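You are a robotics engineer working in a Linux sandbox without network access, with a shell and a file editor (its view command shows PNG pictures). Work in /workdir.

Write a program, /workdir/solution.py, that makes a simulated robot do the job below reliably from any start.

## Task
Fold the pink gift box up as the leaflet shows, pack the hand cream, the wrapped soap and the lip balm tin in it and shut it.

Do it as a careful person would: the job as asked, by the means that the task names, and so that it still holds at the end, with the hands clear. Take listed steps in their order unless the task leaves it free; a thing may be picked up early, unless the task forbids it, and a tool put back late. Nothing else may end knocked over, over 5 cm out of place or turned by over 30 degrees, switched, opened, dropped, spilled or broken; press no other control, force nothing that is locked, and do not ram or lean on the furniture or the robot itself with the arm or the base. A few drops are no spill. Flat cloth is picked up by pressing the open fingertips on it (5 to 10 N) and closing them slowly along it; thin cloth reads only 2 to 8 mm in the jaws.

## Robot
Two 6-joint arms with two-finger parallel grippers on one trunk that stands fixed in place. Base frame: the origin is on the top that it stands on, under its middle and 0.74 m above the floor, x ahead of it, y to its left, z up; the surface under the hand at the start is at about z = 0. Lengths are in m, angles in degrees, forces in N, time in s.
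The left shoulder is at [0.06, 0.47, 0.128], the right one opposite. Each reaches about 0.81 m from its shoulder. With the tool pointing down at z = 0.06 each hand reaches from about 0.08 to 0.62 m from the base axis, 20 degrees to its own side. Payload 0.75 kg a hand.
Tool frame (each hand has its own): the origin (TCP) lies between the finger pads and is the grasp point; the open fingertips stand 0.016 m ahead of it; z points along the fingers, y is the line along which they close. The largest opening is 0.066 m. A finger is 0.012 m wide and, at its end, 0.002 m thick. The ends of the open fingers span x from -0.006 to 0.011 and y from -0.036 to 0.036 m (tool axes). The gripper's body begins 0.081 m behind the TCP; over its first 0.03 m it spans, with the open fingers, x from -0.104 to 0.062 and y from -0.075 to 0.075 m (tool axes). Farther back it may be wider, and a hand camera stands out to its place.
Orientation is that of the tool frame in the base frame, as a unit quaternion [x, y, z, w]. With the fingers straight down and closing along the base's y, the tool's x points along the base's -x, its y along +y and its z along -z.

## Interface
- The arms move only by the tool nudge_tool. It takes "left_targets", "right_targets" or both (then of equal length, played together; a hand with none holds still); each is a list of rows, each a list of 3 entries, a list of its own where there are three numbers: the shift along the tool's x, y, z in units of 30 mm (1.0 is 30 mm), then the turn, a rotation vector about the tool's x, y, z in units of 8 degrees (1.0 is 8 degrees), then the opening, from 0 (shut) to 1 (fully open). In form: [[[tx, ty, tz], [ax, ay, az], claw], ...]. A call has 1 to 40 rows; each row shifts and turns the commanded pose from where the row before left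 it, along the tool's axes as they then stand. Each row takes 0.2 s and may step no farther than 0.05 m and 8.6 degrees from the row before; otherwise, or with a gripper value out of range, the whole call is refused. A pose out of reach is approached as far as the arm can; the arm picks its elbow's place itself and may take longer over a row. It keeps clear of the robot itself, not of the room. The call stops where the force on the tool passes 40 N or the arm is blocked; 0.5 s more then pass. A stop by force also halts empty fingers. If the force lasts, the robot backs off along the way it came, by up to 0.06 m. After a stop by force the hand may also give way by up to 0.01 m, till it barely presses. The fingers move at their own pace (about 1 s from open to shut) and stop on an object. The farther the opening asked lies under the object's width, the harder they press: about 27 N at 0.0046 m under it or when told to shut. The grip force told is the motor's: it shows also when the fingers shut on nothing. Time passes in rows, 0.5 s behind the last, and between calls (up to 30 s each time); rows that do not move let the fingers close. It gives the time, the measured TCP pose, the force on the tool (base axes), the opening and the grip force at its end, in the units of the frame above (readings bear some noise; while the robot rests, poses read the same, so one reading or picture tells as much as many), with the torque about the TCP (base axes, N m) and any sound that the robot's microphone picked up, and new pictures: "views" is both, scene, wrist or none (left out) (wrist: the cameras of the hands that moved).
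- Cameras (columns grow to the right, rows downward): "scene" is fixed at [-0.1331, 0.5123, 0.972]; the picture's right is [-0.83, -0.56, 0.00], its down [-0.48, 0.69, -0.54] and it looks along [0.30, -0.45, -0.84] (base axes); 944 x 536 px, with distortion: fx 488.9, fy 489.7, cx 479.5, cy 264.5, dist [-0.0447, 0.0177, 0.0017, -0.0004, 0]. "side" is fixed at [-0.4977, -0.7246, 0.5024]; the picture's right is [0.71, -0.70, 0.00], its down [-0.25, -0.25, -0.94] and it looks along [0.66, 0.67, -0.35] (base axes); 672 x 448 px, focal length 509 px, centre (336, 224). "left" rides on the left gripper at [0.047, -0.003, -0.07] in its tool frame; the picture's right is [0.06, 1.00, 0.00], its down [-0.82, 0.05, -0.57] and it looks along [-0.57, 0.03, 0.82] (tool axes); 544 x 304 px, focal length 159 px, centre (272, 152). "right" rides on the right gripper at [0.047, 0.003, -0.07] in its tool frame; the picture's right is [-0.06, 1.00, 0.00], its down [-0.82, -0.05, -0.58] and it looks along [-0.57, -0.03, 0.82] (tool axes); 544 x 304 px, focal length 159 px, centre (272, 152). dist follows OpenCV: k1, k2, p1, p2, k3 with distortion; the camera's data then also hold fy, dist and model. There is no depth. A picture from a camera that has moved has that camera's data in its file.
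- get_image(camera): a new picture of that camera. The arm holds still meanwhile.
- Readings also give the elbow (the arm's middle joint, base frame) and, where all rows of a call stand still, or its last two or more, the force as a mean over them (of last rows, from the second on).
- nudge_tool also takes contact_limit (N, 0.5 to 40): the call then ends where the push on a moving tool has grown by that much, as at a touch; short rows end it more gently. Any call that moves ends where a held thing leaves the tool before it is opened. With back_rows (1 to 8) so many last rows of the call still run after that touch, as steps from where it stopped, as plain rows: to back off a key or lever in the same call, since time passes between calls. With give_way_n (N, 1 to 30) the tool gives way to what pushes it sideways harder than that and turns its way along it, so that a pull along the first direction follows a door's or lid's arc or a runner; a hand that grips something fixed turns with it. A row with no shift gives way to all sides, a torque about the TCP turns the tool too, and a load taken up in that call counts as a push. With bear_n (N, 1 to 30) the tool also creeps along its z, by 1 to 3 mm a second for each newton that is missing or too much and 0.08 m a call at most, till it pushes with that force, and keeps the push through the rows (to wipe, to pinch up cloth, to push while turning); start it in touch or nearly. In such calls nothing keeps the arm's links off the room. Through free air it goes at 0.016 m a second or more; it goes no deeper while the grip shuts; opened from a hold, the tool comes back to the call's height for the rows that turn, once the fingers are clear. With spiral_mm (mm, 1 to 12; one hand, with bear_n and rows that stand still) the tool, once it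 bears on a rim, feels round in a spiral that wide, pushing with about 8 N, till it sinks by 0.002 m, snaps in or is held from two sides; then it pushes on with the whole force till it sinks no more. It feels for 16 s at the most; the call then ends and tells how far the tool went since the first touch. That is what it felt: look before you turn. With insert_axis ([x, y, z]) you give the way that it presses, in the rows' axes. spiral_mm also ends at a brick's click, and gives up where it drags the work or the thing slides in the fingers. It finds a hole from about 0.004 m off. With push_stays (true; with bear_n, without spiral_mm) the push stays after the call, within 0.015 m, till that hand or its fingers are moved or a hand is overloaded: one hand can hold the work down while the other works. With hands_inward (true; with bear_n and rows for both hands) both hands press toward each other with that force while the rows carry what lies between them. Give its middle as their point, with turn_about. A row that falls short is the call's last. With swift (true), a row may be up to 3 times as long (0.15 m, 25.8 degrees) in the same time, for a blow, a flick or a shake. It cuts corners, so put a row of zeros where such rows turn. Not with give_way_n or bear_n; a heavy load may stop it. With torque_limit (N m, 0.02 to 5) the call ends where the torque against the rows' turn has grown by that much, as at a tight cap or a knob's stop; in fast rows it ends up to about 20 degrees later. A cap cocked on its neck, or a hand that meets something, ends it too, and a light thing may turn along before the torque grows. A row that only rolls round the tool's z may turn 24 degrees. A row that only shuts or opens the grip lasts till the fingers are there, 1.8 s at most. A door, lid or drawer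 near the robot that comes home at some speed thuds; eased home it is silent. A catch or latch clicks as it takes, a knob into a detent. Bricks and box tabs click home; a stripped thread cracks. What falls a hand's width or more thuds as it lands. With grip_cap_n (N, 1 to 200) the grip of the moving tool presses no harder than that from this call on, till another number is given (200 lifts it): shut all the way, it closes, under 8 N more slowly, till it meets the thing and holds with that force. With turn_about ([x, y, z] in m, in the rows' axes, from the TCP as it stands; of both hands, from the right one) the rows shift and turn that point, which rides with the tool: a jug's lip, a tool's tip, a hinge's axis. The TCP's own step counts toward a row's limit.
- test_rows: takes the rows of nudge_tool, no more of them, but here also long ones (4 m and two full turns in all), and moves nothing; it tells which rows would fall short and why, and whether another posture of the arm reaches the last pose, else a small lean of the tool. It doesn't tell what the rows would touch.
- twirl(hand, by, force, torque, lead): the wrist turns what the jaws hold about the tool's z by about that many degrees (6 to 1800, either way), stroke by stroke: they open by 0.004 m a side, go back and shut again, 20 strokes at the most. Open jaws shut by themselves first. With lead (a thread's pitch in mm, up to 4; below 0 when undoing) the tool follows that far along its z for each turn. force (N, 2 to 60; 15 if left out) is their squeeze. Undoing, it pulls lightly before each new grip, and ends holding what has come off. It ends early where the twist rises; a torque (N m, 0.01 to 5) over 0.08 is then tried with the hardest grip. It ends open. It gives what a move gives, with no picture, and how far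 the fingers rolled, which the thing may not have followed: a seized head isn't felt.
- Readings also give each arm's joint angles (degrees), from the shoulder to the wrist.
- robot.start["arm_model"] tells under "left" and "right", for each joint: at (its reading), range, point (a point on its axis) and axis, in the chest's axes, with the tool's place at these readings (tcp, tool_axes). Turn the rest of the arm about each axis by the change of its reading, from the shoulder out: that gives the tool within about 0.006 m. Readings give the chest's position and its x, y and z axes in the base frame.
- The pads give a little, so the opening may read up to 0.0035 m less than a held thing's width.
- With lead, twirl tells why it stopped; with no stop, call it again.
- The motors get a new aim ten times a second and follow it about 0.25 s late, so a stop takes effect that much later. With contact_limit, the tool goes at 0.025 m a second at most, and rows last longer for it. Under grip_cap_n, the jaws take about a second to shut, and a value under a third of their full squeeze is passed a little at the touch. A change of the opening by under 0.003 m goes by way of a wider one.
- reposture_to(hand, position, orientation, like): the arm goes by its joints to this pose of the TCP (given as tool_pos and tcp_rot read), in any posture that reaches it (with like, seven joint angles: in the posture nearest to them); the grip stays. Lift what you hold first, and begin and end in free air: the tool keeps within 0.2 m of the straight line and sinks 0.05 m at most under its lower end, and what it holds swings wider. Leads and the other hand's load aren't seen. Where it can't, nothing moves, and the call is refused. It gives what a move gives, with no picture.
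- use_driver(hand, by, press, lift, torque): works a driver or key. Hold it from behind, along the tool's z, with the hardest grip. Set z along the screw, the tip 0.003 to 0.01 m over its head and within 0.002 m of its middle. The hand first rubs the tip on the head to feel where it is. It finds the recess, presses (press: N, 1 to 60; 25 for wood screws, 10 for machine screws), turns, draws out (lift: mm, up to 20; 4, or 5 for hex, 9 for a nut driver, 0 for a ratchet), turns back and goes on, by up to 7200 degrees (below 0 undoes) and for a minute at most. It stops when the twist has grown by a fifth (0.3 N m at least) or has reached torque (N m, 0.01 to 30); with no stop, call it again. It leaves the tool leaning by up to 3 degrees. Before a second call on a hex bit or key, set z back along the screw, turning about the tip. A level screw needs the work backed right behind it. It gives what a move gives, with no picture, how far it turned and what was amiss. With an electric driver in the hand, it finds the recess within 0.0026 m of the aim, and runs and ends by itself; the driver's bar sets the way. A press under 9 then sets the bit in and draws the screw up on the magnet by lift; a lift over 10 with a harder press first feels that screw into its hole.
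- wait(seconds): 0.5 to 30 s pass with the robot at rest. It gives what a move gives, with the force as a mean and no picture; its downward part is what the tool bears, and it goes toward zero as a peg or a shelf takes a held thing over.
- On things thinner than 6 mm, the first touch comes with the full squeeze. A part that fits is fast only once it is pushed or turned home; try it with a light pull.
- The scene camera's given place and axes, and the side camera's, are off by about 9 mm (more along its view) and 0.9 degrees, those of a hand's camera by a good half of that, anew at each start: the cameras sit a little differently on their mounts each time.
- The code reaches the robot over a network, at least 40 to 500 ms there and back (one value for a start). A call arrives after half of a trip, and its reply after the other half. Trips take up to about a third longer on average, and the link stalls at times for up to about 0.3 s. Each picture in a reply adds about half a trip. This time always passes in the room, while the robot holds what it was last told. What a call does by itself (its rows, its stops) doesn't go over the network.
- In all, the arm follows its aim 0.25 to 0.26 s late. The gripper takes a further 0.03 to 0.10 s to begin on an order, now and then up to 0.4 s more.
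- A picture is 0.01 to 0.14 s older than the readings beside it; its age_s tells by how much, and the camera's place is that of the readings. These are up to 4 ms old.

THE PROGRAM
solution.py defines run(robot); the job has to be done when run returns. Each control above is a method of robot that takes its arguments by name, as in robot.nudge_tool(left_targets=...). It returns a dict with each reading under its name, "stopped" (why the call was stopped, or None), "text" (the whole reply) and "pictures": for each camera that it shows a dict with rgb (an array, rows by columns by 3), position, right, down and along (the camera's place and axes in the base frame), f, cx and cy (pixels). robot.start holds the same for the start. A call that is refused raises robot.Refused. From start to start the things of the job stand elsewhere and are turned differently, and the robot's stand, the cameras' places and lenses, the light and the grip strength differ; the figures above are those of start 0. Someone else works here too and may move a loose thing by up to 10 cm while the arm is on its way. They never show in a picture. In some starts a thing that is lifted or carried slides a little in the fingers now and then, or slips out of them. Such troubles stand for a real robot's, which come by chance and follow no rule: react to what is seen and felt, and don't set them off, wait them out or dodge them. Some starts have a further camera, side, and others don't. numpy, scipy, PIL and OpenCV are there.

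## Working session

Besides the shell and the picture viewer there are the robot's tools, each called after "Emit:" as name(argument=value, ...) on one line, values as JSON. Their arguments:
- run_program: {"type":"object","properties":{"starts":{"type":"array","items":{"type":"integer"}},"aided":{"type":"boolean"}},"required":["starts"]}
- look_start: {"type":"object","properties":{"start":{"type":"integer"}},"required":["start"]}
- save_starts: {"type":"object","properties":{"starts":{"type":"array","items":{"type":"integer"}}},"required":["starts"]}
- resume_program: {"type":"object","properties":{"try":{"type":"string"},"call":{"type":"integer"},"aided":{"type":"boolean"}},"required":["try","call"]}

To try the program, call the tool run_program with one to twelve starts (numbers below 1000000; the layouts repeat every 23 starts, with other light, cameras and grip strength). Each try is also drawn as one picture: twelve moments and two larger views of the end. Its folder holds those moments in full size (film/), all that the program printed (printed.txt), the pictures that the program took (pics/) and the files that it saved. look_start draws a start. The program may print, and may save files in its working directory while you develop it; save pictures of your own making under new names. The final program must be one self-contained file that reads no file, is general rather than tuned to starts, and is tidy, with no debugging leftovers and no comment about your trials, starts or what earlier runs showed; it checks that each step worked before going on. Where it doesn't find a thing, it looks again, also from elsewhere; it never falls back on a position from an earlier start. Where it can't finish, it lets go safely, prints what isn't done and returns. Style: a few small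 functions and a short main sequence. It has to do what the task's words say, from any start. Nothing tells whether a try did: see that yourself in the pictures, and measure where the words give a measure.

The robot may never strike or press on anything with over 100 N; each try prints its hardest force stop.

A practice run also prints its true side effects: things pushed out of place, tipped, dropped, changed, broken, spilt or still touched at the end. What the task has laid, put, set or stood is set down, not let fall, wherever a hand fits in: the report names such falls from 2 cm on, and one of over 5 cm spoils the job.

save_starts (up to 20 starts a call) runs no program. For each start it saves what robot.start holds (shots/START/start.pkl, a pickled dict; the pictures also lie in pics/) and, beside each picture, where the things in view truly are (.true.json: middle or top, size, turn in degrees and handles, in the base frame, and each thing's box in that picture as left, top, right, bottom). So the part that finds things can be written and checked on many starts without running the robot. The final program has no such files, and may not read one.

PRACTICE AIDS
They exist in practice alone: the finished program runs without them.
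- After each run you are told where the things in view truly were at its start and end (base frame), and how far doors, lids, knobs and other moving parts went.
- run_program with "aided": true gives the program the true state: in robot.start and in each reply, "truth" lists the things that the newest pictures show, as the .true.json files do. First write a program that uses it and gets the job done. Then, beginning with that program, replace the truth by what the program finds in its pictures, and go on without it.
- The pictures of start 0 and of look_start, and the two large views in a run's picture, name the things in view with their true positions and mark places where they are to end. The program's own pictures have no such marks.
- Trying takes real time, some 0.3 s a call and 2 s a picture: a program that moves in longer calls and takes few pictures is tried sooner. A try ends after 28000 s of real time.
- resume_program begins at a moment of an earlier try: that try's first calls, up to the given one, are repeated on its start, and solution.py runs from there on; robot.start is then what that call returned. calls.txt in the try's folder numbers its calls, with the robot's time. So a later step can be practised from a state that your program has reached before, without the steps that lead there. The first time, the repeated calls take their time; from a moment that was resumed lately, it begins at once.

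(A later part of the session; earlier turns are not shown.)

```bash
cd /workdir && cat src/a_arm.py && cat dev/h.py && cat dev/j0.py && cat dev/e1.py
```

```text
"""Folds the pink gift box as its leaflet shows, packs the three gifts and shuts it.

Lengths are in mm, angles in degrees and forces in N.
"""
import re

import cv2
import numpy as np
from scipy.spatial.transform import Rotation

X, Y, Z = np.eye(3)


class Failed(Exception):
    """A step did not work."""


class Stopped(Failed):
    """The robot cut a move short."""


def vec(*values):
    return np.array(values, float)


def unit(v):
    return np.asarray(v, float) / np.linalg.norm(v)


def sin(angle):
    return np.sin(np.radians(angle))


def cos(angle):
    return np.cos(np.radians(angle))


def rot(axis, angle):
    """The matrix of a turn about a unit axis."""
    k = np.array([[0, -axis[2], axis[1]], [axis[2], 0, -axis[0]], [-axis[1], axis[0], 0]])
    return np.eye(3) + sin(angle) * k + (1 - cos(angle)) * k @ k


# ---------------------------------------------------------------- the arms

SHOULDER = {"left": vec(60, 470, 128), "right": vec(60, -470, 128)}
JOINT_AXES = (Z, Y, Y, X, Y, X)
LINKS = (0 * X, vec(59.55, 0, 300), 200 * X, 100 * X, 104.7 * X, 95 * X)
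FLANGE = np.column_stack([-Z, Y, X])
JOINT_RANGE = vec((-172, -60, -86, -172, 8, -172), (172, 68, 86, 172, 124, 172))
STIFFNESS = vec(2400, 7400, 4400, 1900, 1900, 600)  # N mm a degree
FINGERTIPS = vec(2.5, 0, 16)  # midway between them, in the tool's axes
WIDEST = 66


def chain(side, q):
    """TCP, tool axes, and a point on each joint's axis with that axis."""
    p, axes, points, hinges = SHOULDER[side], np.eye(3), [], []
    for axis, link, angle in zip(JOINT_AXES, LINKS, q):
        points.append(p)
        hinges.append(axes @ axis)
        axes = axes @ rot(axis, angle)
        p = p + axes @ link
    return p, axes @ FLANGE, np.array(points), np.array(hinges)


def joints_for(side, p, axes):
    """The joint angles, elbow up, that give this TCP and these tool axes."""
    w = p - 199.7 * axes[:, 2] - SHOULDER[side]
    out, span, upper = np.hypot(w[0], w[1]), np.linalg.norm(w), np.linalg.norm(LINKS[1])
    rise = np.arctan2(w[2], out) + np.arccos(min(1, (upper**2 + span**2 - 300**2) / (2 * upper * span)))
    fore = np.degrees(np.arctan2(w[2] - upper * np.sin(rise), out - upper * np.cos(rise)))
    waist = np.degrees(np.arctan2(w[1], w[0]))
    shoulder = np.degrees(np.arctan2(300, 59.55) - rise)
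    m = (rot(Z, waist) @ rot(Y, -fore)).T @ axes @ FLANGE.T
    wrist = np.degrees([np.arctan2(m[1, 0], -m[2, 0]), np.arccos(m[0, 0]), np.arctan2(m[0, 1], m[0, 2])])
    return vec(waist, shoulder, -fore - shoulder, *wrist)


def friction_band(side, q):
    """By how much the command has to lead each joint to move it backward and forward."""
    p, _, points, hinges = chain(side, q)
    moment = 0.8 * points[2] + 1.5 * points[4] + 0.5 * p - 2.8 * points[0]
    load = abs(np.cross(hinges[1], moment)[2]) * 0.00981
    return (vec(-0.17, -0.5 - 0.198 * load, -0.73, -0.2, -0.22, -0.2),
            vec(0.15, 0.5 - 0.072 * load, 0.07, 0.15, 0.22, 0.2))


class Pose:
    """A hand's aim: the point between its fingertips, its axes, its opening and the force it exerts."""

    def __init__(self, tips, axes, gap, force=(0, 0, 0)):
        self.tips, self.axes, self.gap, self.force = vec(*tips), axes, gap, vec(*force)

    def toward(self, other, part):
        turn = Rotation.from_matrix(self.axes.T @ other.axes).as_rotvec()
        return Pose(self.tips + part * (other.tips - self.tips),
                    self.axes @ Rotation.from_rotvec(part * turn).as_matrix(),
                    self.gap + part * (other.gap - self.gap),
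                    self.force + part * (other.force - self.force))

    def steps_to(self, other, pace):
        turn = np.degrees(Rotation.from_matrix(self.axes.T @ other.axes).magnitude())
        return int(np.ceil(max(np.linalg.norm(other.tips - self.tips) / pace, turn / min(7, pace),
                               abs(other.gap - self.gap) / 12, np.linalg.norm(other.force - self.force) / 4, 1)))

    def shifted(self, by):
        return Pose(self.tips + by, self.axes, self.gap)

    def half_turned(self):
        return Pose(self.tips, self.axes * vec(-1, -1, 1), self.gap, self.force)


class Arm:
    """Turns aims into rows for nudge_tool, allowing for the joints' offsets, friction and softness."""

    def __init__(self, side, reply):
        self.side, self.offsets, self.room_behind = side, np.zeros(6), 300
        self.read(reply)
        self.restart(min(self.width, WIDEST))

    def read(self, reply):
        self.tcp = 1000 * vec(*reply[self.side + "_tool_pos"])
        self.axes = Rotation.from_quat(reply[self.side + "_tcp_rot"]).as_matrix()
        self.q = joints_for(self.side, self.tcp, self.axes)
        self.width = 1000 * reply[self.side + "_grip_width"]
        self.force = vec(*reply[self.side + "_wrist_force"])

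    def actual(self):
        p, axes = chain(self.side, self.q + self.offsets)[:2]
        return Pose(p + axes @ FINGERTIPS, axes, self.width)

    def restart(self, gap):
        """Take the measured pose for the commanded one, as the robot does after a stop."""
        self.sent, self.wanted, self.lead = (self.tcp, self.axes), self.q, np.zeros(6)
        self.aim = self.actual()
        self.aim.gap = gap

    def joints(self, pose):
        return joints_for(self.side, pose.tips - pose.axes @ FINGERTIPS, pose.axes) - self.offsets

    def reaches(self, pose):
        """Whether the joints allow the pose, with the elbow clear of what stands behind the arm."""
        q = self.joints(pose)
        elbow_back = 300 * sin(-q[1]) * abs(sin(q[0]))
        return bool(np.all(q > JOINT_RANGE[0]) and np.all(q < JOINT_RANGE[1]) and elbow_back < self.room_behind)

    def command(self, pose):
        """The TCP and axes to command next so that the hand comes to this pose."""
        q = self.joints(pose)
        back, forth = friction_band(self.side, q)
        _, _, points, hinges = chain(self.side, q)
        q += np.cross(hinges, pose.tips - points) @ pose.force / STIFFNESS
        self.lead = np.clip(self.lead + (q - self.wanted) * (forth - back) / 0.25, back, forth)
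        self.wanted, self.aim = q, pose
        return chain(self.side, q + self.lead)[:2]

    def rows_needed(self, command):
        turn = np.degrees(Rotation.from_matrix(self.sent[1].T @ command[1]).magnitude())
        return int(max(np.linalg.norm(command[0] - self.sent[0]) // 48, turn // 8.4)) + 1

    def rows(self, command, count):
        (p, axes), self.sent = self.sent, command
        turn = Rotation.from_matrix(axes.T @ command[1]).as_rotvec() / count
        claw = float(np.clip(self.aim.gap / WIDEST, 0, 1))
        return [[((axes @ Rotation.from_rotvec(i * turn).as_matrix()).T @ (command[0] - p) / count / 30).tolist(),
                 (np.degrees(turn) / 8).tolist(), claw] for i in range(count)]


class Arms:
    """Both arms, moved singly or together."""

    def __init__(self, robot):
        self.robot, self.reply = robot, robot.start
        self.left, self.right = Arm("left", robot.start), Arm("right", robot.start)

    def anchor(self, arm):
        """Give an arm in free air a commanded pose that is known, as rows only add to it."""
        self.reply = self.robot.reposture_to(hand=arm.side, position=(arm.sent[0] / 1000).tolist(),
                                             orientation=Rotation.from_matrix(arm.sent[1]).as_quat().tolist())
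        arm.read(self.reply)

    def move(self, ways, pace=10):
        """Lead each arm of ways through its list of poses, by at most pace mm a row."""
        for arm, way in ways.items():
            for pose in way:
                if not arm.reaches(pose):
                    raise Failed(f"the {arm.side} hand can't reach {pose.tips.round()} with joints {arm.joints(pose).round()}")
        steps, starts = [], [arm.aim for arm in ways]
        for goals in zip(*ways.values()):
            count = max(start.steps_to(goal, pace) for start, goal in zip(starts, goals))
            steps += [{arm: start.toward(goal, (i + 1) / count) for arm, start, goal in zip(ways, starts, goals)}
                      for i in range(count)]
            starts = goals
        self.heard = ""
        while steps:
            steps = steps[self.play(steps):]

    def play(self, steps):
        """Send as many of the steps as one call takes, and tell how many were done."""
        rows, step_of_row = {arm: [] for arm in steps[0]}, []
        for done, step in enumerate(steps, 1):
            commands = {arm: arm.command(pose) for arm, pose in step.items()}
            count = max(arm.rows_needed(command) for arm, command in commands.items())
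            for arm, command in commands.items():
                rows[arm] += arm.rows(command, count)
            step_of_row += [done] * count
            if len(step_of_row) > 35:
                break
        self.reply = self.robot.nudge_tool(**{arm.side + "_targets": some for arm, some in rows.items()})
        self.heard += self.reply["text"]
        cut = self.reply["stopped"] or ("out of reach" in self.reply["text"] and "a pose was out of reach")
        for arm in (self.left, self.right):
            arm.read(self.reply)
            if cut:
                arm.restart(arm.aim.gap)
        if cut and "left the tool" in cut:
            row = re.search(r"row (\d+)", cut)
            return step_of_row[int(row[1]) - 1] if row else done
        if cut:
            raise Stopped(cut)
        return done
# ---- dev harness
import pickle,os
np.set_printoptions(precision=1,suppress=True,linewidth=200)
def log(*a):
    with open('log.txt','a') as f: print(*a,file=f)
TRUTH={}
def things(r):
    T={t['name'].replace('pink gift box','').strip() or 'box':t for t in r.get('truth',[])}; TRUTH.update(T); return T
def angles(r):
    T=things(r)
    o=' '.join(''.join(w[0] for w in k.split()).upper()+'=%.0f'%t['now'] for k,t in sorted(T.items()) if 'now' in t and abs(t['now'])>1.4)
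    if 'box' in T: o+=' box %s'%([round(v*1000) for v in T['box']['centre']]+[round(T['box']['yaw']),T['box']['tilt']])
    return o
class Spy:
    def __init__(s,robot): s.r=robot; s.start=robot.start; s.Refused=robot.Refused; s.n=0; s.last=robot.start; things(s.last)
    def __getattr__(s,k):
        def f(**kw):
            r=getattr(s.r,k)(**kw); s.n+=1; s.last=r; things(r)
            for l in r['text'].split('\n'):
                if not l.startswith(('time','left_','right_','chest','stops so','hardest')) and k!='get_image' and 'picture' not in l and 'joints allow' not in l: log('   >',s.n,l[:200])
            return r
        return f
class Job:
    def __init__(s,robot):
        s.robot=Spy(robot); s.arms=Arms(s.robot)
        if robot.start['time']:
            for k,v in pickle.load(open('/workdir/dev/state/%.1f.pkl'%robot.start['time'],'rb'))[0][4][2].items(): TRUTH.setdefault(k,v)
        s.update()
        s.pole=1 if s.R[0,0]<0 else -1
        s.F,s.B=(s.arms.left,s.arms.right)[::s.pole]
        s.F.room_behind=65; s.F.offsets=vec(0.6,-0.2,0.3,-0.6,1.0,0.9); s.B.offsets=vec(-1.5,-0.4,0.1,2.9,1.2,-2.5)
        for a in (s.F,s.B): a.restart(a.aim.gap)
        s.done=None
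        if robot.start['time']==0:
            for a in (s.F,s.B): s.arms.anchor(a)
        else:
            st=pickle.load(open('/workdir/dev/state/%.1f.pkl'%robot.start['time'],'rb'))
            for a,d in zip((s.F,s.B),st): a.sent,a.wanted,a.lead=d[:3]; a.aim=Pose(*d[3]); s.done,s.robot.n,T=d[4]
            for k,v in T.items(): TRUTH.setdefault(k,v)
            s.update()
    def mark(s,tag):
        os.makedirs('state',exist_ok=True); log('MARK',tag,'call',s.robot.n,'t',s.arms.reply['time'],angles(s.robot.last))
        pickle.dump([(a.sent,a.wanted,a.lead,(a.aim.tips,a.aim.axes,a.aim.gap,a.aim.force),(tag,s.robot.n,TRUTH)) for a in (s.F,s.B)],open('state/%.1f.pkl'%s.arms.reply['time'],'wb'))
        pickle.dump(({k:v for k,v in s.arms.reply.items() if k!='pictures'},TRUTH),open('state/%s.rep'%tag,'wb'))
    def update(s):
        b=TRUTH['inside']; s.c=vec(*b['top'][:2],0)*1000; s.R=rot(Z,b['yaw'])
    def pic(s,*cams):
        for c in cams or ('scene',): s.robot.get_image(camera=c)
        s.update()
    def pose(s,at,down,across,gap=0,force=(0,0,0),finger=0):
        z=unit(down); y=unit(vec(*across)-z*(z@across)); 
        return Pose(s.c+s.R@(vec(*at)+finger*y*gap/2),s.R@np.column_stack([np.cross(y,z),y,z]),gap,s.R@vec(*force))
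    def follow(s,start,way):
        out=[]
        for p in way:
            start=p if p.axes[:,1]@start.axes[:,1]+p.axes[:,0]@start.axes[:,0]>0 else p.half_turned(); out.append(start)
        return out
    def go(s,arm,*way,pace=10): s.arms.move({arm:s.follow(arm.aim,way)},pace)
    def both(s,fw,bw,pace=10): s.arms.move({s.F:s.follow(s.F.aim,fw),s.B:s.follow(s.B.aim,bw)},pace)
    def travel(s,arm,goal,height=90,eye=None):
        if goal.axes[:,0]@s.R@(s.end(arm)*Y+0.3*s.pole*X if eye is None else eye)<0: goal=goal.half_turned()
        a=arm.aim.shifted(Z*max(0,height-arm.aim.tips[2])); b=goal.shifted(Z*max(0,height-goal.tips[2]))
        qa,qb=arm.joints(a),arm.joints(b); way=[arm.aim.shifted(0*Z),a]
        for t in (1/3,2/3):
            p=a.toward(b,t); p.axes=chain(arm.side,qa+t*(qb-qa)+arm.offsets)[1]; way.append(p)
        s.arms.move({arm:way+[b,goal]},30)
    def show(s,tag,arm):
        w=s.R.T@(arm.aim.tips-s.c); log(tag,'FB'[arm is s.B],'want',w,'err',s.R.T@(arm.actual().tips-s.c)-w,'w %.1f'%arm.width,'F',s.R.T@arm.force,angles(s.robot.last))
    def end(s,arm): return 1 if arm is s.B else -1
    def hold(s,arm,x,y,lean=35,force=18,z=3):
        d=(0,-s.end(arm)*sin(lean),-cos(lean)); z+=5*sin(lean)
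        s.travel(arm,s.pose((x,y,z+20),d,X),110)
        s.go(arm,s.pose((x,y,z+1),d,X),s.pose((x,y,z),d,X,0,(0,0,-force)),pace=6); s.show('hold',arm); s.update()
    def braced(s,arm,*way,pace=10,part=0.5):
        o=s.B if arm is s.F else s.F; h=o.aim
        s.arms.move({arm:s.follow(arm.aim,way),o:[Pose(h.tips,h.axes,h.gap,h.force*Z-part*p.force*vec(1,1,0)) for p in way]},pace)
    def drag(s,c,yaw,ys=(-110,170)):
        P=lambda z,f:[s.pose((0,y,z),(0,-np.clip(y/400,-.25,.25),-1),X,0,(0,0,-f)) for y in ys]
        for a,p in zip((s.F,s.B),P(25,0)): s.travel(a,p,90)
        s.both(*zip(P(5,0),P(4,8)),pace=6)
        for k in range(3):
            s.update(); c0,y0=s.c,np.degrees(np.arctan2(s.R[1,0],s.R[0,0])); dy=(yaw-y0+180)%360-180; W=[]
            log('drag miss',(c0-c)[:2],dy)
            if np.linalg.norm(c-c0)<5 and abs(dy)<2.5: break
            for t in np.linspace(0,1,5):
                s.c,s.R=c0+t*(c-c0),rot(Z,y0+t*dy); W.append(P(4,8))
            for u,v in zip(W,W[1:]):
                for p,q in zip(u,v): p.force=q.force=4.5*unit(q.tips-p.tips)-8*Z
            s.both(*zip(*W),pace=6)
        s.both(*zip(P(5,0),P(40,0)),pace=8); s.update(); s.show('drag',s.F)
    def edge(s,o,out):
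        def at(r,a,push=0,z=0,fold=0,gap=66,lean=30,finger=1):
            d=out*cos(a)+Z*sin(a); up=Z*cos(a)-out*sin(a)
            return s.pose(vec(*o,z)+s.fix+r*d,-out*sin(lean)-Z*cos(lean),Z*sin(lean)-out*cos(lean),gap,fold*up-push*d,finger)
        return at
    fix=np.zeros(3)
    def miss(s,arm): return s.R.T@(arm.actual().tips-arm.aim.tips)
    def wedge(s,arm,name,o,out,w,to=45,eye=None,P=11,lean=8):
        s.fix=np.zeros(3); e=s.edge(o,out); at=lambda *a,**k:e(*a,lean=lean,**k); s.travel(arm,at(w+10,0,z=20),80,eye); f=200/w
        for k in range(6):
            s.update()
            if TRUTH[name]['now']>7: return
            s.fix=np.zeros(3); s.go(arm,at(w+10,0,z=5),at(w+10,0,z=-2,fold=-8),pace=5); s.fix[2]=s.miss(arm)[2]-2
            s.braced(arm,at(w-1,0,z=-1,fold=-8),at(w-1,0,max(P,8),z=-1,fold=-8),pace=3)
            s.fix+=out*np.clip(s.miss(arm)@out,-4,4); log('  fix',s.fix)
            s.braced(arm,at(w-1,0,P),*[at(w-1,a,P,fold=f) for a in np.linspace(0,to,5)[1:]],pace=4); s.show(' lift',arm)
            s.braced(arm,at(w-1,to),at(w+10,to-10),at(w+10,10)); s.show(' free',arm)
        raise Failed('no lift')
    def sweep(s,o,out,w,deep=11):
        def at(a,fold=0,off=0,z=0,gap=None):
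            lean=np.interp(a,(60,120),(20,48)); gap=np.interp(a,(45,110),(66,30)) if gap is None else gap
            d=out*cos(a)+Z*sin(a); up=Z*cos(a)-out*sin(a); down=-out*sin(lean)-Z*cos(lean)
            p=vec(*o,1.5+z)+w*d-1.5*up+deep*(down if a+lean<90 else -d)+off*out
            return s.pose(p,down,Z*sin(lean)-out*cos(lean),gap,fold*up,1)
        return at
    def overfold(s,arm,o,out,w,to):
        s.update(); at=s.sweep(o,out,w)
        s.go(arm,at(17,off=12),*[at(a,3) for a in (17,30,45,65,90,110,130)],pace=6)
        s.go(arm,at(to,6)); s.robot.wait(seconds=12); s.show(' over',arm)
        s.go(arm,*[at(a) for a in (120,90,65)],at(65,z=50)); s.show(' free',arm); s.update()
    def home(s,arm,eye=None,y=None): e=s.end(arm); s.travel(arm,s.pose((0,y or 20+e*180,110),(0,-e*0.2,-1),X),80,eye)
    def side(s,sx):
        s.home(s.B); s.pic(s.B.side)
        s.hold(s.F,-sx*(45 if sx==s.pole else 30),45,force=24); o=(sx*81.5,62)
        s.wedge(s.B,'left side' if sx<0 else 'right side',o,sx*X,51); s.overfold(s.B,o,sx*X,51,150)
    def twist(s,arm,o,out,sense,r,z,to,back,start=0,above=30,shut=0):
        def at(a,gap,z=z,off=0):
            d=rot(Z,sense*a)@out; return s.pose(vec(*o,z)+r*d-off*sense*np.cross(Z,d),-Z,np.cross(Z,d),gap)
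        way=[at(start,56,z+above,8),at(start,56,z,8),at(start,shut),at(start,shut),at(start,shut),*[at(a,shut) for a in np.linspace(start,to,9)[1:]]]
        ways=[s.follow(p,way) for p in (way[0],way[0].half_turned())]
        way=min(ways,key=lambda w:abs(np.unwrap([arm.joints(p)[5] for p in w],period=360)).max())
        s.travel(arm,way[0],z+above,s.R.T@way[0].axes[:,0]); s.go(arm,*way[1:5]); s.show(' grip',arm)
        s.go(arm,*way[5:],way[-1],way[-1]); s.robot.wait(seconds=8); s.show(' twist',arm)
        s.go(arm,*[at(a,shut) for a in np.linspace(to,back,4)[1:]],at(back,24),at(back,24),at(back,24,z+above)); s.show(' free',arm); s.update()
    def ear(s,arm,sx):
        e=s.end(arm); s.update(); s.twist(arm,(sx*87,e*83.2-1.6),e*Y,e*sx,32,38,153,90)
    def front(s):
        F=s.F; o=(0,-88.2); s.wedge(F,'front wall',o,-Y,108,45,P=5,lean=12); at=s.edge(o,-Y); s.update()
        s.go(F,at(114,0,z=5),at(100,0,z=2),*[at(90,a,fold=1.5) for a in (10,25,45,65,80,95)],pace=8); s.show(' up',F)
        s.go(F,*[at(90,a) for a in (70,40)],at(125,35)); s.show(' free',F)
    def roll(s):
        F=s.F; s.update(); at=s.edge((0,-88.2),-Y); top=s.edge((0,-83),-Y)
        s.go(F,at(125,35,gap=30,finger=-1),*[at(92,a,fold=1.5,gap=30,finger=-1) for a in (35,55,75,88)],pace=8); s.show(' up',F)
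        for p in (20,45,70,90,110,130,150,165):
            lean=np.interp(p,(90,160),(30,0)); gap=min(66,(40*sin(p)+10)/cos(lean)) if p>=90 else 60
            s.go(F,top(40,90+p,z=52,fold=3,gap=gap,lean=lean,finger=-1),pace=5); s.show(' roll%d'%p,F)
            if p in(90,150): s.pic('scene',F.side)
        s.go(F,*[s.pose((0,-84.8,13),-Z,Y,0)]*6); s.show(' pinch',F)
        s.go(F,s.pose((0,-84.8,13),-Z,Y,30),s.pose((0,-84.8,90),-Z,Y,30)); s.show(' free',F)
    def wing(s,sx):
        s.home(s.B,y=300); s.pic(s.B.side)
        s.hold(s.F,-sx*35,188,lean=25,force=22); o=(sx*77,208)
        s.wedge(s.B,'left lid wing' if sx<0 else 'right lid wing',o,sx*X,43); s.overfold(s.B,o,sx*X,43,160)
    def flap(s):
        s.home(s.B,y=300); s.pic(s.B.side)
        s.hold(s.F,0,200,lean=25,force=22); o=(0,299)
        s.wedge(s.B,'lid flap',o,Y,43); s.overfold(s.B,o,Y,43,177)
    def lid(s):
        s.home(s.B,y=300); s.pic(s.B.side); s.hold(s.F,0,-80,lean=45,force=14,z=52); B=s.B; o=(0,85)
        s.wedge(B,'back wall',o,Y,215.5,35,P=5,lean=12); s.update()
        def at(a,off=0):
            d=Y*cos(a)+Z*sin(a); up=Z*cos(a)-Y*sin(a); down=unit((0,-1,-0.7))
            return s.pose(vec(0,85+off,1.5)+214*d-1.5*up+25*(down if a<35 else -d),down,X,0,up)
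        s.go(B,at(12,40),*[at(a) for a in (12,25,40,55,70,80,90)]); s.robot.wait(seconds=10); s.show(' lid',B)
        s.go(B,*[at(a) for a in (75,60,45,35)]); s.show(' free',B); s.pic()
    def shut(s):
        B=s.B; s.update()
        def at(a,r=135,f=1):
            b=min(a,90); d=Y*cos(a)+Z*sin(a); up=Z*cos(a)-Y*sin(a); lean=np.interp(a,(90,170),(55,20))
            return s.pose(vec(0,85+50.9*cos(b),1.5+50.9*sin(b))+r*d-3*up,(0,-sin(lean),-cos(lean)),X,0,f*up)
        s.go(B,*[at(a) for a in (40,55,70,85,100,115,130)]); s.show(' shut',B)
        s.go(s.F,s.F.aim.shifted(0*Z),s.F.aim.shifted(s.R@vec(0,-70,30))); s.pic(s.F.side)
        for a in (145,155,162,168,174,180): s.go(B,at(a),pace=6); s.show(' shut%d'%a,B)
        s.go(B,at(180,f=10)); s.show(' press',B); log(s.arms.reply['text']); s.pic(s.F.side); s.robot.wait(seconds=15)
        s.go(B,at(180,f=0),at(170,f=0),at(160,f=0),at(140,f=0)); s.show(' free',B); s.pic(s.F.side)
def run(robot):
    j=Job(robot)
    def dragged():
        j.travel(j.B,j.pose((0,200,200),-Z,X),200); j.travel(j.F,j.pose((0,-150,200),-Z,X),200); j.pic('left')
        j.drag(vec(165,-75*j.pole,0),90+90*j.pole)
    def side1(): j.side(-j.pole)
    def side2(): j.home(j.B); j.home(j.F); j.drag(vec(200,-55*j.pole,0),90+90*j.pole); j.side(j.pole)
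    def backears():
        j.home(j.B); j.home(j.F); j.hold(j.F,0,-110,force=12); j.pic('right')
        for sx in (j.pole,-j.pole): j.ear(j.B,sx)
    def ears():
        j.home(j.F); j.pic('left'); j.hold(j.B,0,115,force=12)
        for sx in (j.pole,-j.pole): j.ear(j.F,sx)
    def frontup(): j.home(j.F); j.hold(j.B,0,50); j.front()
    def rolled(): j.roll()
    def wings():
        j.home(j.B); j.drag(vec(176,70*j.pole,0),90+90*j.pole,(-20,230))
        for sx in (-j.pole,j.pole): j.wing(sx)
    def flap(): j.flap()
    def lid(): j.lid()
    def shut(): j.shut()
    steps=[dragged,side1,side2,backears,ears,frontup,rolled,wings,flap,lid,shut]
    names=[f.__name__ for f in steps]
    for f in steps[names.index(j.done)+1 if j.done else 0:]: f(); j.mark(f.__name__)
    j.pic()
```

```bash
cd /workdir && cat mk.sh lg.sh dry.py mont.py; ls; ls runs | tail -8; ls dev src
```

```text
#!/bin/sh
cd /workdir; mkdir -p dev/state; for d in $(ls -d runs/*/state 2>/dev/null|tail -3); do cp $d/* dev/state/; done
cat src/a_arm.py dev/h.py dev/j0.py dev/e1.py > solution.py
#!/bin/sh
cd /workdir; d=$(ls -d runs/*|tail -1); echo $d; sed 's/want \[[^]]*\] //; s/  */ /g' $d/log.txt | grep -v "${1:-^hold\|grip\|drag\|fix}" | cut -c1-250
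# dry run of solution.py on an ideal robot: dry.py START | dry.py TAG
import sys,pickle,json,runpy,os,copy,numpy as np,shutil
from scipy.spatial.transform import Rotation as Ro
a=sys.argv[1]; SEEN=set()
if a.isdigit():
    st=pickle.load(open(f'shots/{a}/start.pkl','rb')); t=json.load(open(f'shots/{a}/pics/000_scene.true.json'))
    st['truth']=t if isinstance(t,list) else t['things']
else:
    st,T=pickle.load(open(f'dev/state/{a}.rep','rb')); st['truth']=list(T.values())
from scipy.spatial import cKDTree
import inspect
def boxp(*r): return np.stack(np.meshgrid(*[np.linspace(a,b,int((b-a)/14)+2) for a,b in r]),-1).reshape(-1,3)
BODY=np.vstack([boxp((-40,25),(-75,75),(-111,-81)),boxp((-104,0),(-23,23),(-135,-85)),boxp((25,62),(-13,13),(-100,-62)),boxp((-30,30),(-30,30),(-225,-111))])
def hand(p,Q,c):
    f=[(x*(5+d*0.33)+2.5,sg*(c*33+t*(2+d*0.42)),16-d) for d in (0,15,30,45,60) for x in (-1,1) for sg in (-1,1) for t in (0,1)]
    return p*1000+Q.apply(np.vstack([BODY,f]))
def clear(H):
    P=np.vstack(H); pole=np.hypot(P[:,0]+0.36*np.maximum(P[:,2]-45,0),P[:,1])-np.where(P[:,2]<28,47,np.where(P[:,2]<75,32,20))
    return dict(hands=cKDTree(H[0]).query(H[1])[0].min(),pole=pole.min(),leaflet=np.where((abs(P[:,1]+10)<275)&(P[:,2]<270),(330+0.73*P[:,2]-P[:,0])*0.8,99).min(),table=min(h[:len(BODY),2].min() for h in H))
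class R:
    class Refused(Exception): pass
    def __init__(s): s.start=st; s.r=dict(st); s.r['text']=''; s.r['stopped']=None; s.n=0
    def out(s):
        s.n+=1
        for t in s.r['truth']:
            if 'now' in t: t['now']=20*(s.n%7>4)
        return dict(s.r)
    def put(s,c,yaw):
        for t in s.r['truth']:
            if t['name'].endswith('inside'): t['top']=list(c/1000); t['yaw']=yaw
    def get_image(s,**k): return s.out()
    def wait(s,**k): return s.out()
    def reposture_to(s,hand,position,orientation): s.r[hand+'_tool_pos']=position; s.r[hand+'_tcp_rot']=orientation; return s.out()
    def nudge_tool(s,**k):
        S={h:[np.array(s.r[h+'_tool_pos']),Ro.from_quat(s.r[h+'_tcp_rot']),s.r[h+'_grip_width']/0.066] for h in ('left','right')}; low={}
        for i in range(max(len(k.get(h+'_targets',[])) for h in S)):
            for h,(p,Q,c) in S.items():
                if h+'_targets' in k: d,w,c=k[h+'_targets'][i]; S[h]=[p+Q.apply(d)*0.03,Q*Ro.from_rotvec(np.radians(w)*8),c]
            for n,v in clear([hand(*v) for v in S.values()]).items(): low[n]=min(low.get(n,999),v)
        for h,(p,Q,c) in S.items(): s.r[h+'_tool_pos']=list(p); s.r[h+'_tcp_rot']=list(Q.as_quat()); s.r[h+'_grip_width']=c*0.066
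        bad={n:round(v) for n,v in low.items() if v<(20 if n=='hands' else 5)}
        where='>'.join(f'{f.function}:{f.lineno}' for f in inspect.stack()[::-1] if 'solution' in f.filename and f.function not in('f','play','move','go'))
        if bad and where not in SEEN: SEEN.add(where); print('NEAR',bad,where)
        s.r['time']+=0.5+0.2*max(len(k.get(h+'_targets',[])) for h in ('left','right')); return s.out()
shutil.rmtree('/tmp/dry',ignore_errors=True); os.makedirs('/tmp/dry'); os.chdir('/tmp/dry'); r=R()
try: G=runpy.run_path('/workdir/solution.py'); G['STIFFNESS']*=1 if len(sys.argv)>2 else 1000; D=G['Job'].drag; G['Job'].drag=lambda j,c,yaw,*a:(D(j,c,yaw,*a),r.put(c,yaw),j.pic()); G['run'](r); print('dry ok',r.n,'calls',round(r.r['time']),'s')
except Exception:
    import traceback; print(''.join(traceback.format_exc().splitlines(True)[-14:]).replace('~','').replace('^','')); sys.exit(1)
import sys,cv2,numpy as np,glob,os
# usage: mont.py cols scale files...
cols=int(sys.argv[1]); sc=float(sys.argv[2]); fs=sys.argv[3:]
crop=os.environ.get('CROP')
ims=[]
for f in fs:
    a=cv2.imread(f)
    if crop:
        x0,y0,x1,y1=map(int,crop.split(',')); a=a[y0:y1,x0:x1]
    a=cv2.resize(a,None,fx=sc,fy=sc,interpolation=cv2.INTER_CUBIC if sc>1 else cv2.INTER_AREA)
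    g=float(os.environ.get('GAMMA',0.75)); a=(255*(a/255.)**g).astype(np.uint8)
    cv2.putText(a,os.path.basename(f)[:-4],(3,14),0,0.5,(0,255,255),1); ims.append(a)
h=max(a.shape[0] for a in ims); w=max(a.shape[1] for a in ims)
ims=[cv2.copyMakeBorder(a,0,h-a.shape[0],0,w-a.shape[1],0) for a in ims]
while len(ims)%cols: ims.append(ims[0]*0)
cv2.imwrite('/workdir/t.png',np.vstack([np.hstack(ims[i:i+cols]) for i in range(0,len(ims),cols)]))
dev
dry.py
leaf.py
lg.sh
lst.py
lst2.py
m0.png
m1.png
mk.sh
mont.py
pics
runs
shots
solution.py
src
start0
t.png
041_start5
042_start5
043_start5
044_start5
045_start5
046_start5
047_start5
048_start5
dev:
an1.py
an2.py
an3.py
an4.py
e1.py
e1_full.py
e2.py
e3.py
e4.py
e5.py
e6.py
h.py
j0.py
kin0.py
lay.py
lay2.py
lib0.py
lib1.py
mean.npy
outline.py
plot.py
state
vis0.py

src:
a_arm.py
```

```bash
cd /workdir && ls runs/048_start5 runs/048_start5/film runs/048_start5/pics; cat leaf.py | head -30; cat runs/048_start5/log.txt | grep MARK; ls pics
```

```text
runs/048_start5:
calls.txt
film
film.png
log.txt
pics
printed.txt
solution.py
state

runs/048_start5/film:
00_21s.png
01_42s.png
02_72s.png
03_91s.png
04_112s.png
05_134s.png
06_172s.png
07_209s.png
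08_250s.png
09_304s.png
10_363s.png
11_374s.png

runs/048_start5/pics:
017_right.json
017_right.png
051_right.json
051_right.png
089_right.json
089_right.png
105_left.json
105_left.png
149_scene.json
149_scene.png
150_left.json
150_left.png
154_scene.json
154_scene.png
155_left.json
155_left.png
159_scene.json
159_scene.png
import cv2,numpy as np
# super-resolve the leaflet from many starts
ref=cv2.imread('shots/13/pics/000_scene.png')
cv2.imwrite('t.png',cv2.resize(ref[50:330,170:490],None,fx=4,fy=4,interpolation=cv2.INTER_CUBIC))
MARK side1 call 27 t 75.1 LBE=-17 LFE=-17 LS=88 box [166, -70, 2, -179, 0]
MARK side2 call 59 t 165.1 LBE=-17 LFE=-17 LS=88 RBE=-14 RFE=-14 RS=88 box [199, -49, 2, 180, 0]
MARK backears call 74 t 227.9 LBE=91 LFE=-17 LS=89 RBE=91 RFE=-14 RS=88 box [200, -50, 2, -179, 0]
MARK ears call 88 t 289.3 LBE=91 LFE=91 LS=89 RBE=91 RFE=92 box [202, -49, 2, -180, 0]
MARK frontup call 106 t 351.7 FW=43 LBE=91 LFE=91 LS=89 RBE=91 RFE=92 RS=88 box [202, -51, 1, 180, 0]
MARK rolled call 121 t 374.0 FW=90 IW=101 LBE=91 LFE=90 LS=89 RBE=91 RS=89 WT=78 box [202, -51, 1, 180, 0]
```

View /workdir/start0/pics/000_scene.png

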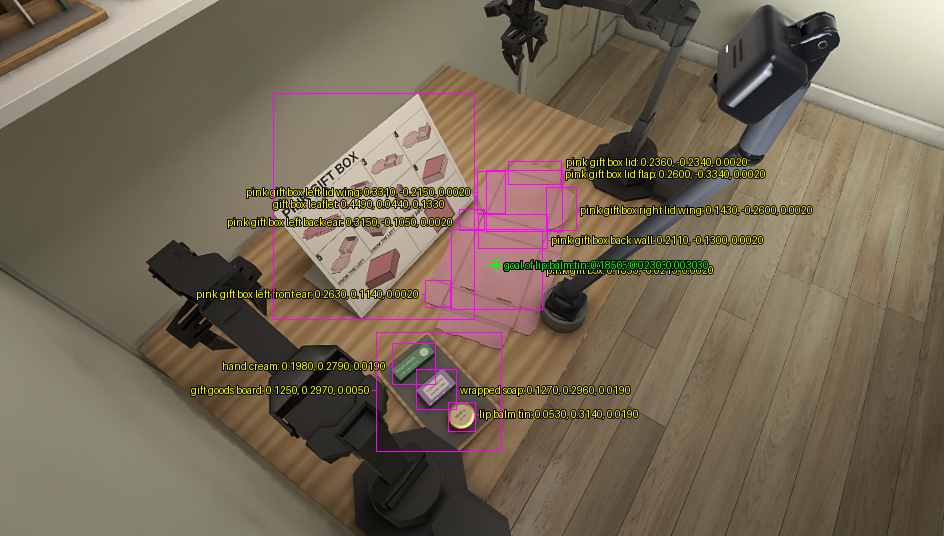

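```bash
cd /workdir && python mont.py 2 1 runs/048_start5/pics/159_scene.png runs/048_start5/pics/155_left.png; python - <<'E'
import json
t=json.load(open('/workdir/shots/5/pics/000_scene.true.json'))
t=t if isinstance(t,list) else t['things']
for x in t: print({k:v for k,v in x.items()})
E
```

```text
{'name': 'pink gift box', 'centre': [0.166, -0.078, 0.002], 'size': [0.163, 0.173, 0.003], 'yaw': -175.0, 'tilt': 0, 'foot_top_z': [0.0, 0.003], 'box': [437, 181, 578, 294]}
{'name': 'hand cream', 'centre': [0.233, 0.257, 0.019], 'size': [0.09, 0.03, 0.02], 'yaw': -99.0, 'tilt': 0, 'foot_top_z': [0.009, 0.029], 'box': [298, 318, 363, 374]}
{'name': 'pink gift box inside', 'top': [0.166, -0.079, 0.003], 'size': [0.136, 0.136], 'yaw': -175.0}
{'name': 'wrapped soap', 'centre': [0.16, 0.268, 0.019], 'size': [0.07, 0.044, 0.019], 'yaw': -99.0, 'tilt': 0, 'foot_top_z': [0.009, 0.028], 'box': [332, 353, 390, 407]}
{'name': 'lip balm tin', 'centre': [0.085, 0.28, 0.019], 'size': [0.053, 0.053, 0.019], 'yaw': -99.0, 'tilt': 0, 'foot_top_z': [0.009, 0.028], 'box': [374, 397, 414, 438]}
{'name': 'pink gift box left front ear', 'centre': [0.264, 0.043, 0.002], 'handles': [[0.252, 0.065, 0.002]], 'moves': 'turns', 'axis': [1.0, 0.08, 0.0], 'pivot': [0.267, 0.014, 0.002], 'now': -0.0, 'shut_open': [90.0, 0.0], 'box': [397, 232, 437, 270]}
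{'name': 'pink gift box left side', 'centre': [0.273, -0.069, 0.002], 'moves': 'turns', 'axis': [0.08, -1.0, 0.0], 'pivot': [0.247, -0.071, 0.002], 'now': -0.0, 'shut_open': [90.0, 0.0], 'box': [414, 171, 495, 245]}
{'name': 'gift box leaflet', 'centre': [0.501, 0.029, 0.133], 'size': [0.42, 0.193, 0.265], 'yaw': -83.0, 'tilt': 0, 'foot_top_z': [0.0, 0.265], 'box': [152, -13, 433, 285]}
{'name': 'pink gift box front wall', 'centre': [0.157, 0.034, 0.002], 'moves': 'turns', 'axis': [1.0, 0.08, 0.0], 'pivot': [0.159, 0.009, 0.002], 'now': -0.0, 'shut_open': [90.0, 0.0], 'box': [417, 246, 523, 318]}
{'name': 'pink gift box wall top', 'centre': [0.155, 0.063, 0.002], 'moves': 'turns', 'axis': [1.0, 0.08, 0.0], 'pivot': [0.155, 0.059, 0.002], 'now': -0.0, 'shut_open': [90.0, 0.0], 'box': [417, 269, 502, 319]}
{'name': 'pink gift box inner wall', 'centre': [0.153, 0.091, 0.002], 'handles': [[0.151, 0.108, 0.002]], 'moves': 'turns', 'axis': [1.0, 0.08, 0.0], 'pivot': [0.155, 0.066, 0.002], 'now': -0.0, 'shut_open': [90.0, 0.0], 'box': [399, 271, 500, 342]}
{'name': 'pink gift box left back ear', 'centre': [0.282, -0.181, 0.002], 'handles': [[0.273, -0.203, 0.002]], 'moves': 'turns', 'axis': [-1.0, -0.08, 0.0], 'pivot': [0.28, -0.152, 0.002], 'now': 0.0, 'shut_open': [90.0, 0.0], 'box': [473, 154, 512, 182]}
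{'name': 'pink gift box back wall', 'centre': [0.175, -0.19, 0.002], 'moves': 'turns', 'axis': [-1.0, -0.08, 0.0], 'pivot': [0.173, -0.164, 0.002], 'now': -0.0, 'shut_open': [90.0, 0.0], 'box': [497, 164, 593, 222]}
{'name': 'pink gift box right front ear', 'centre': [0.05, 0.026, 0.002], 'handles': [[0.053, 0.049, 0.002]], 'moves': 'turns', 'axis': [1.0, 0.08, 0.0], 'pivot': [0.052, -0.003, 0.002], 'now': -0.0, 'shut_open': [90.0, 0.0], 'box': [504, 293, 533, 333]}
{'name': 'pink gift box right side', 'centre': [0.059, -0.086, 0.002], 'moves': 'turns', 'axis': [-0.08, 1.0, 0.0], 'pivot': [0.085, -0.084, 0.002], 'now': -0.0, 'shut_open': [90.0, 0.0], 'box': [524, 223, 600, 297]}
{'name': 'gift goods board', 'centre': [0.158, 0.268, 0.005], 'size': [0.14, 0.236, 0.009], 'yaw': -99.0, 'tilt': 0, 'foot_top_z': [0.0, 0.009], 'box': [277, 305, 453, 478]}
```

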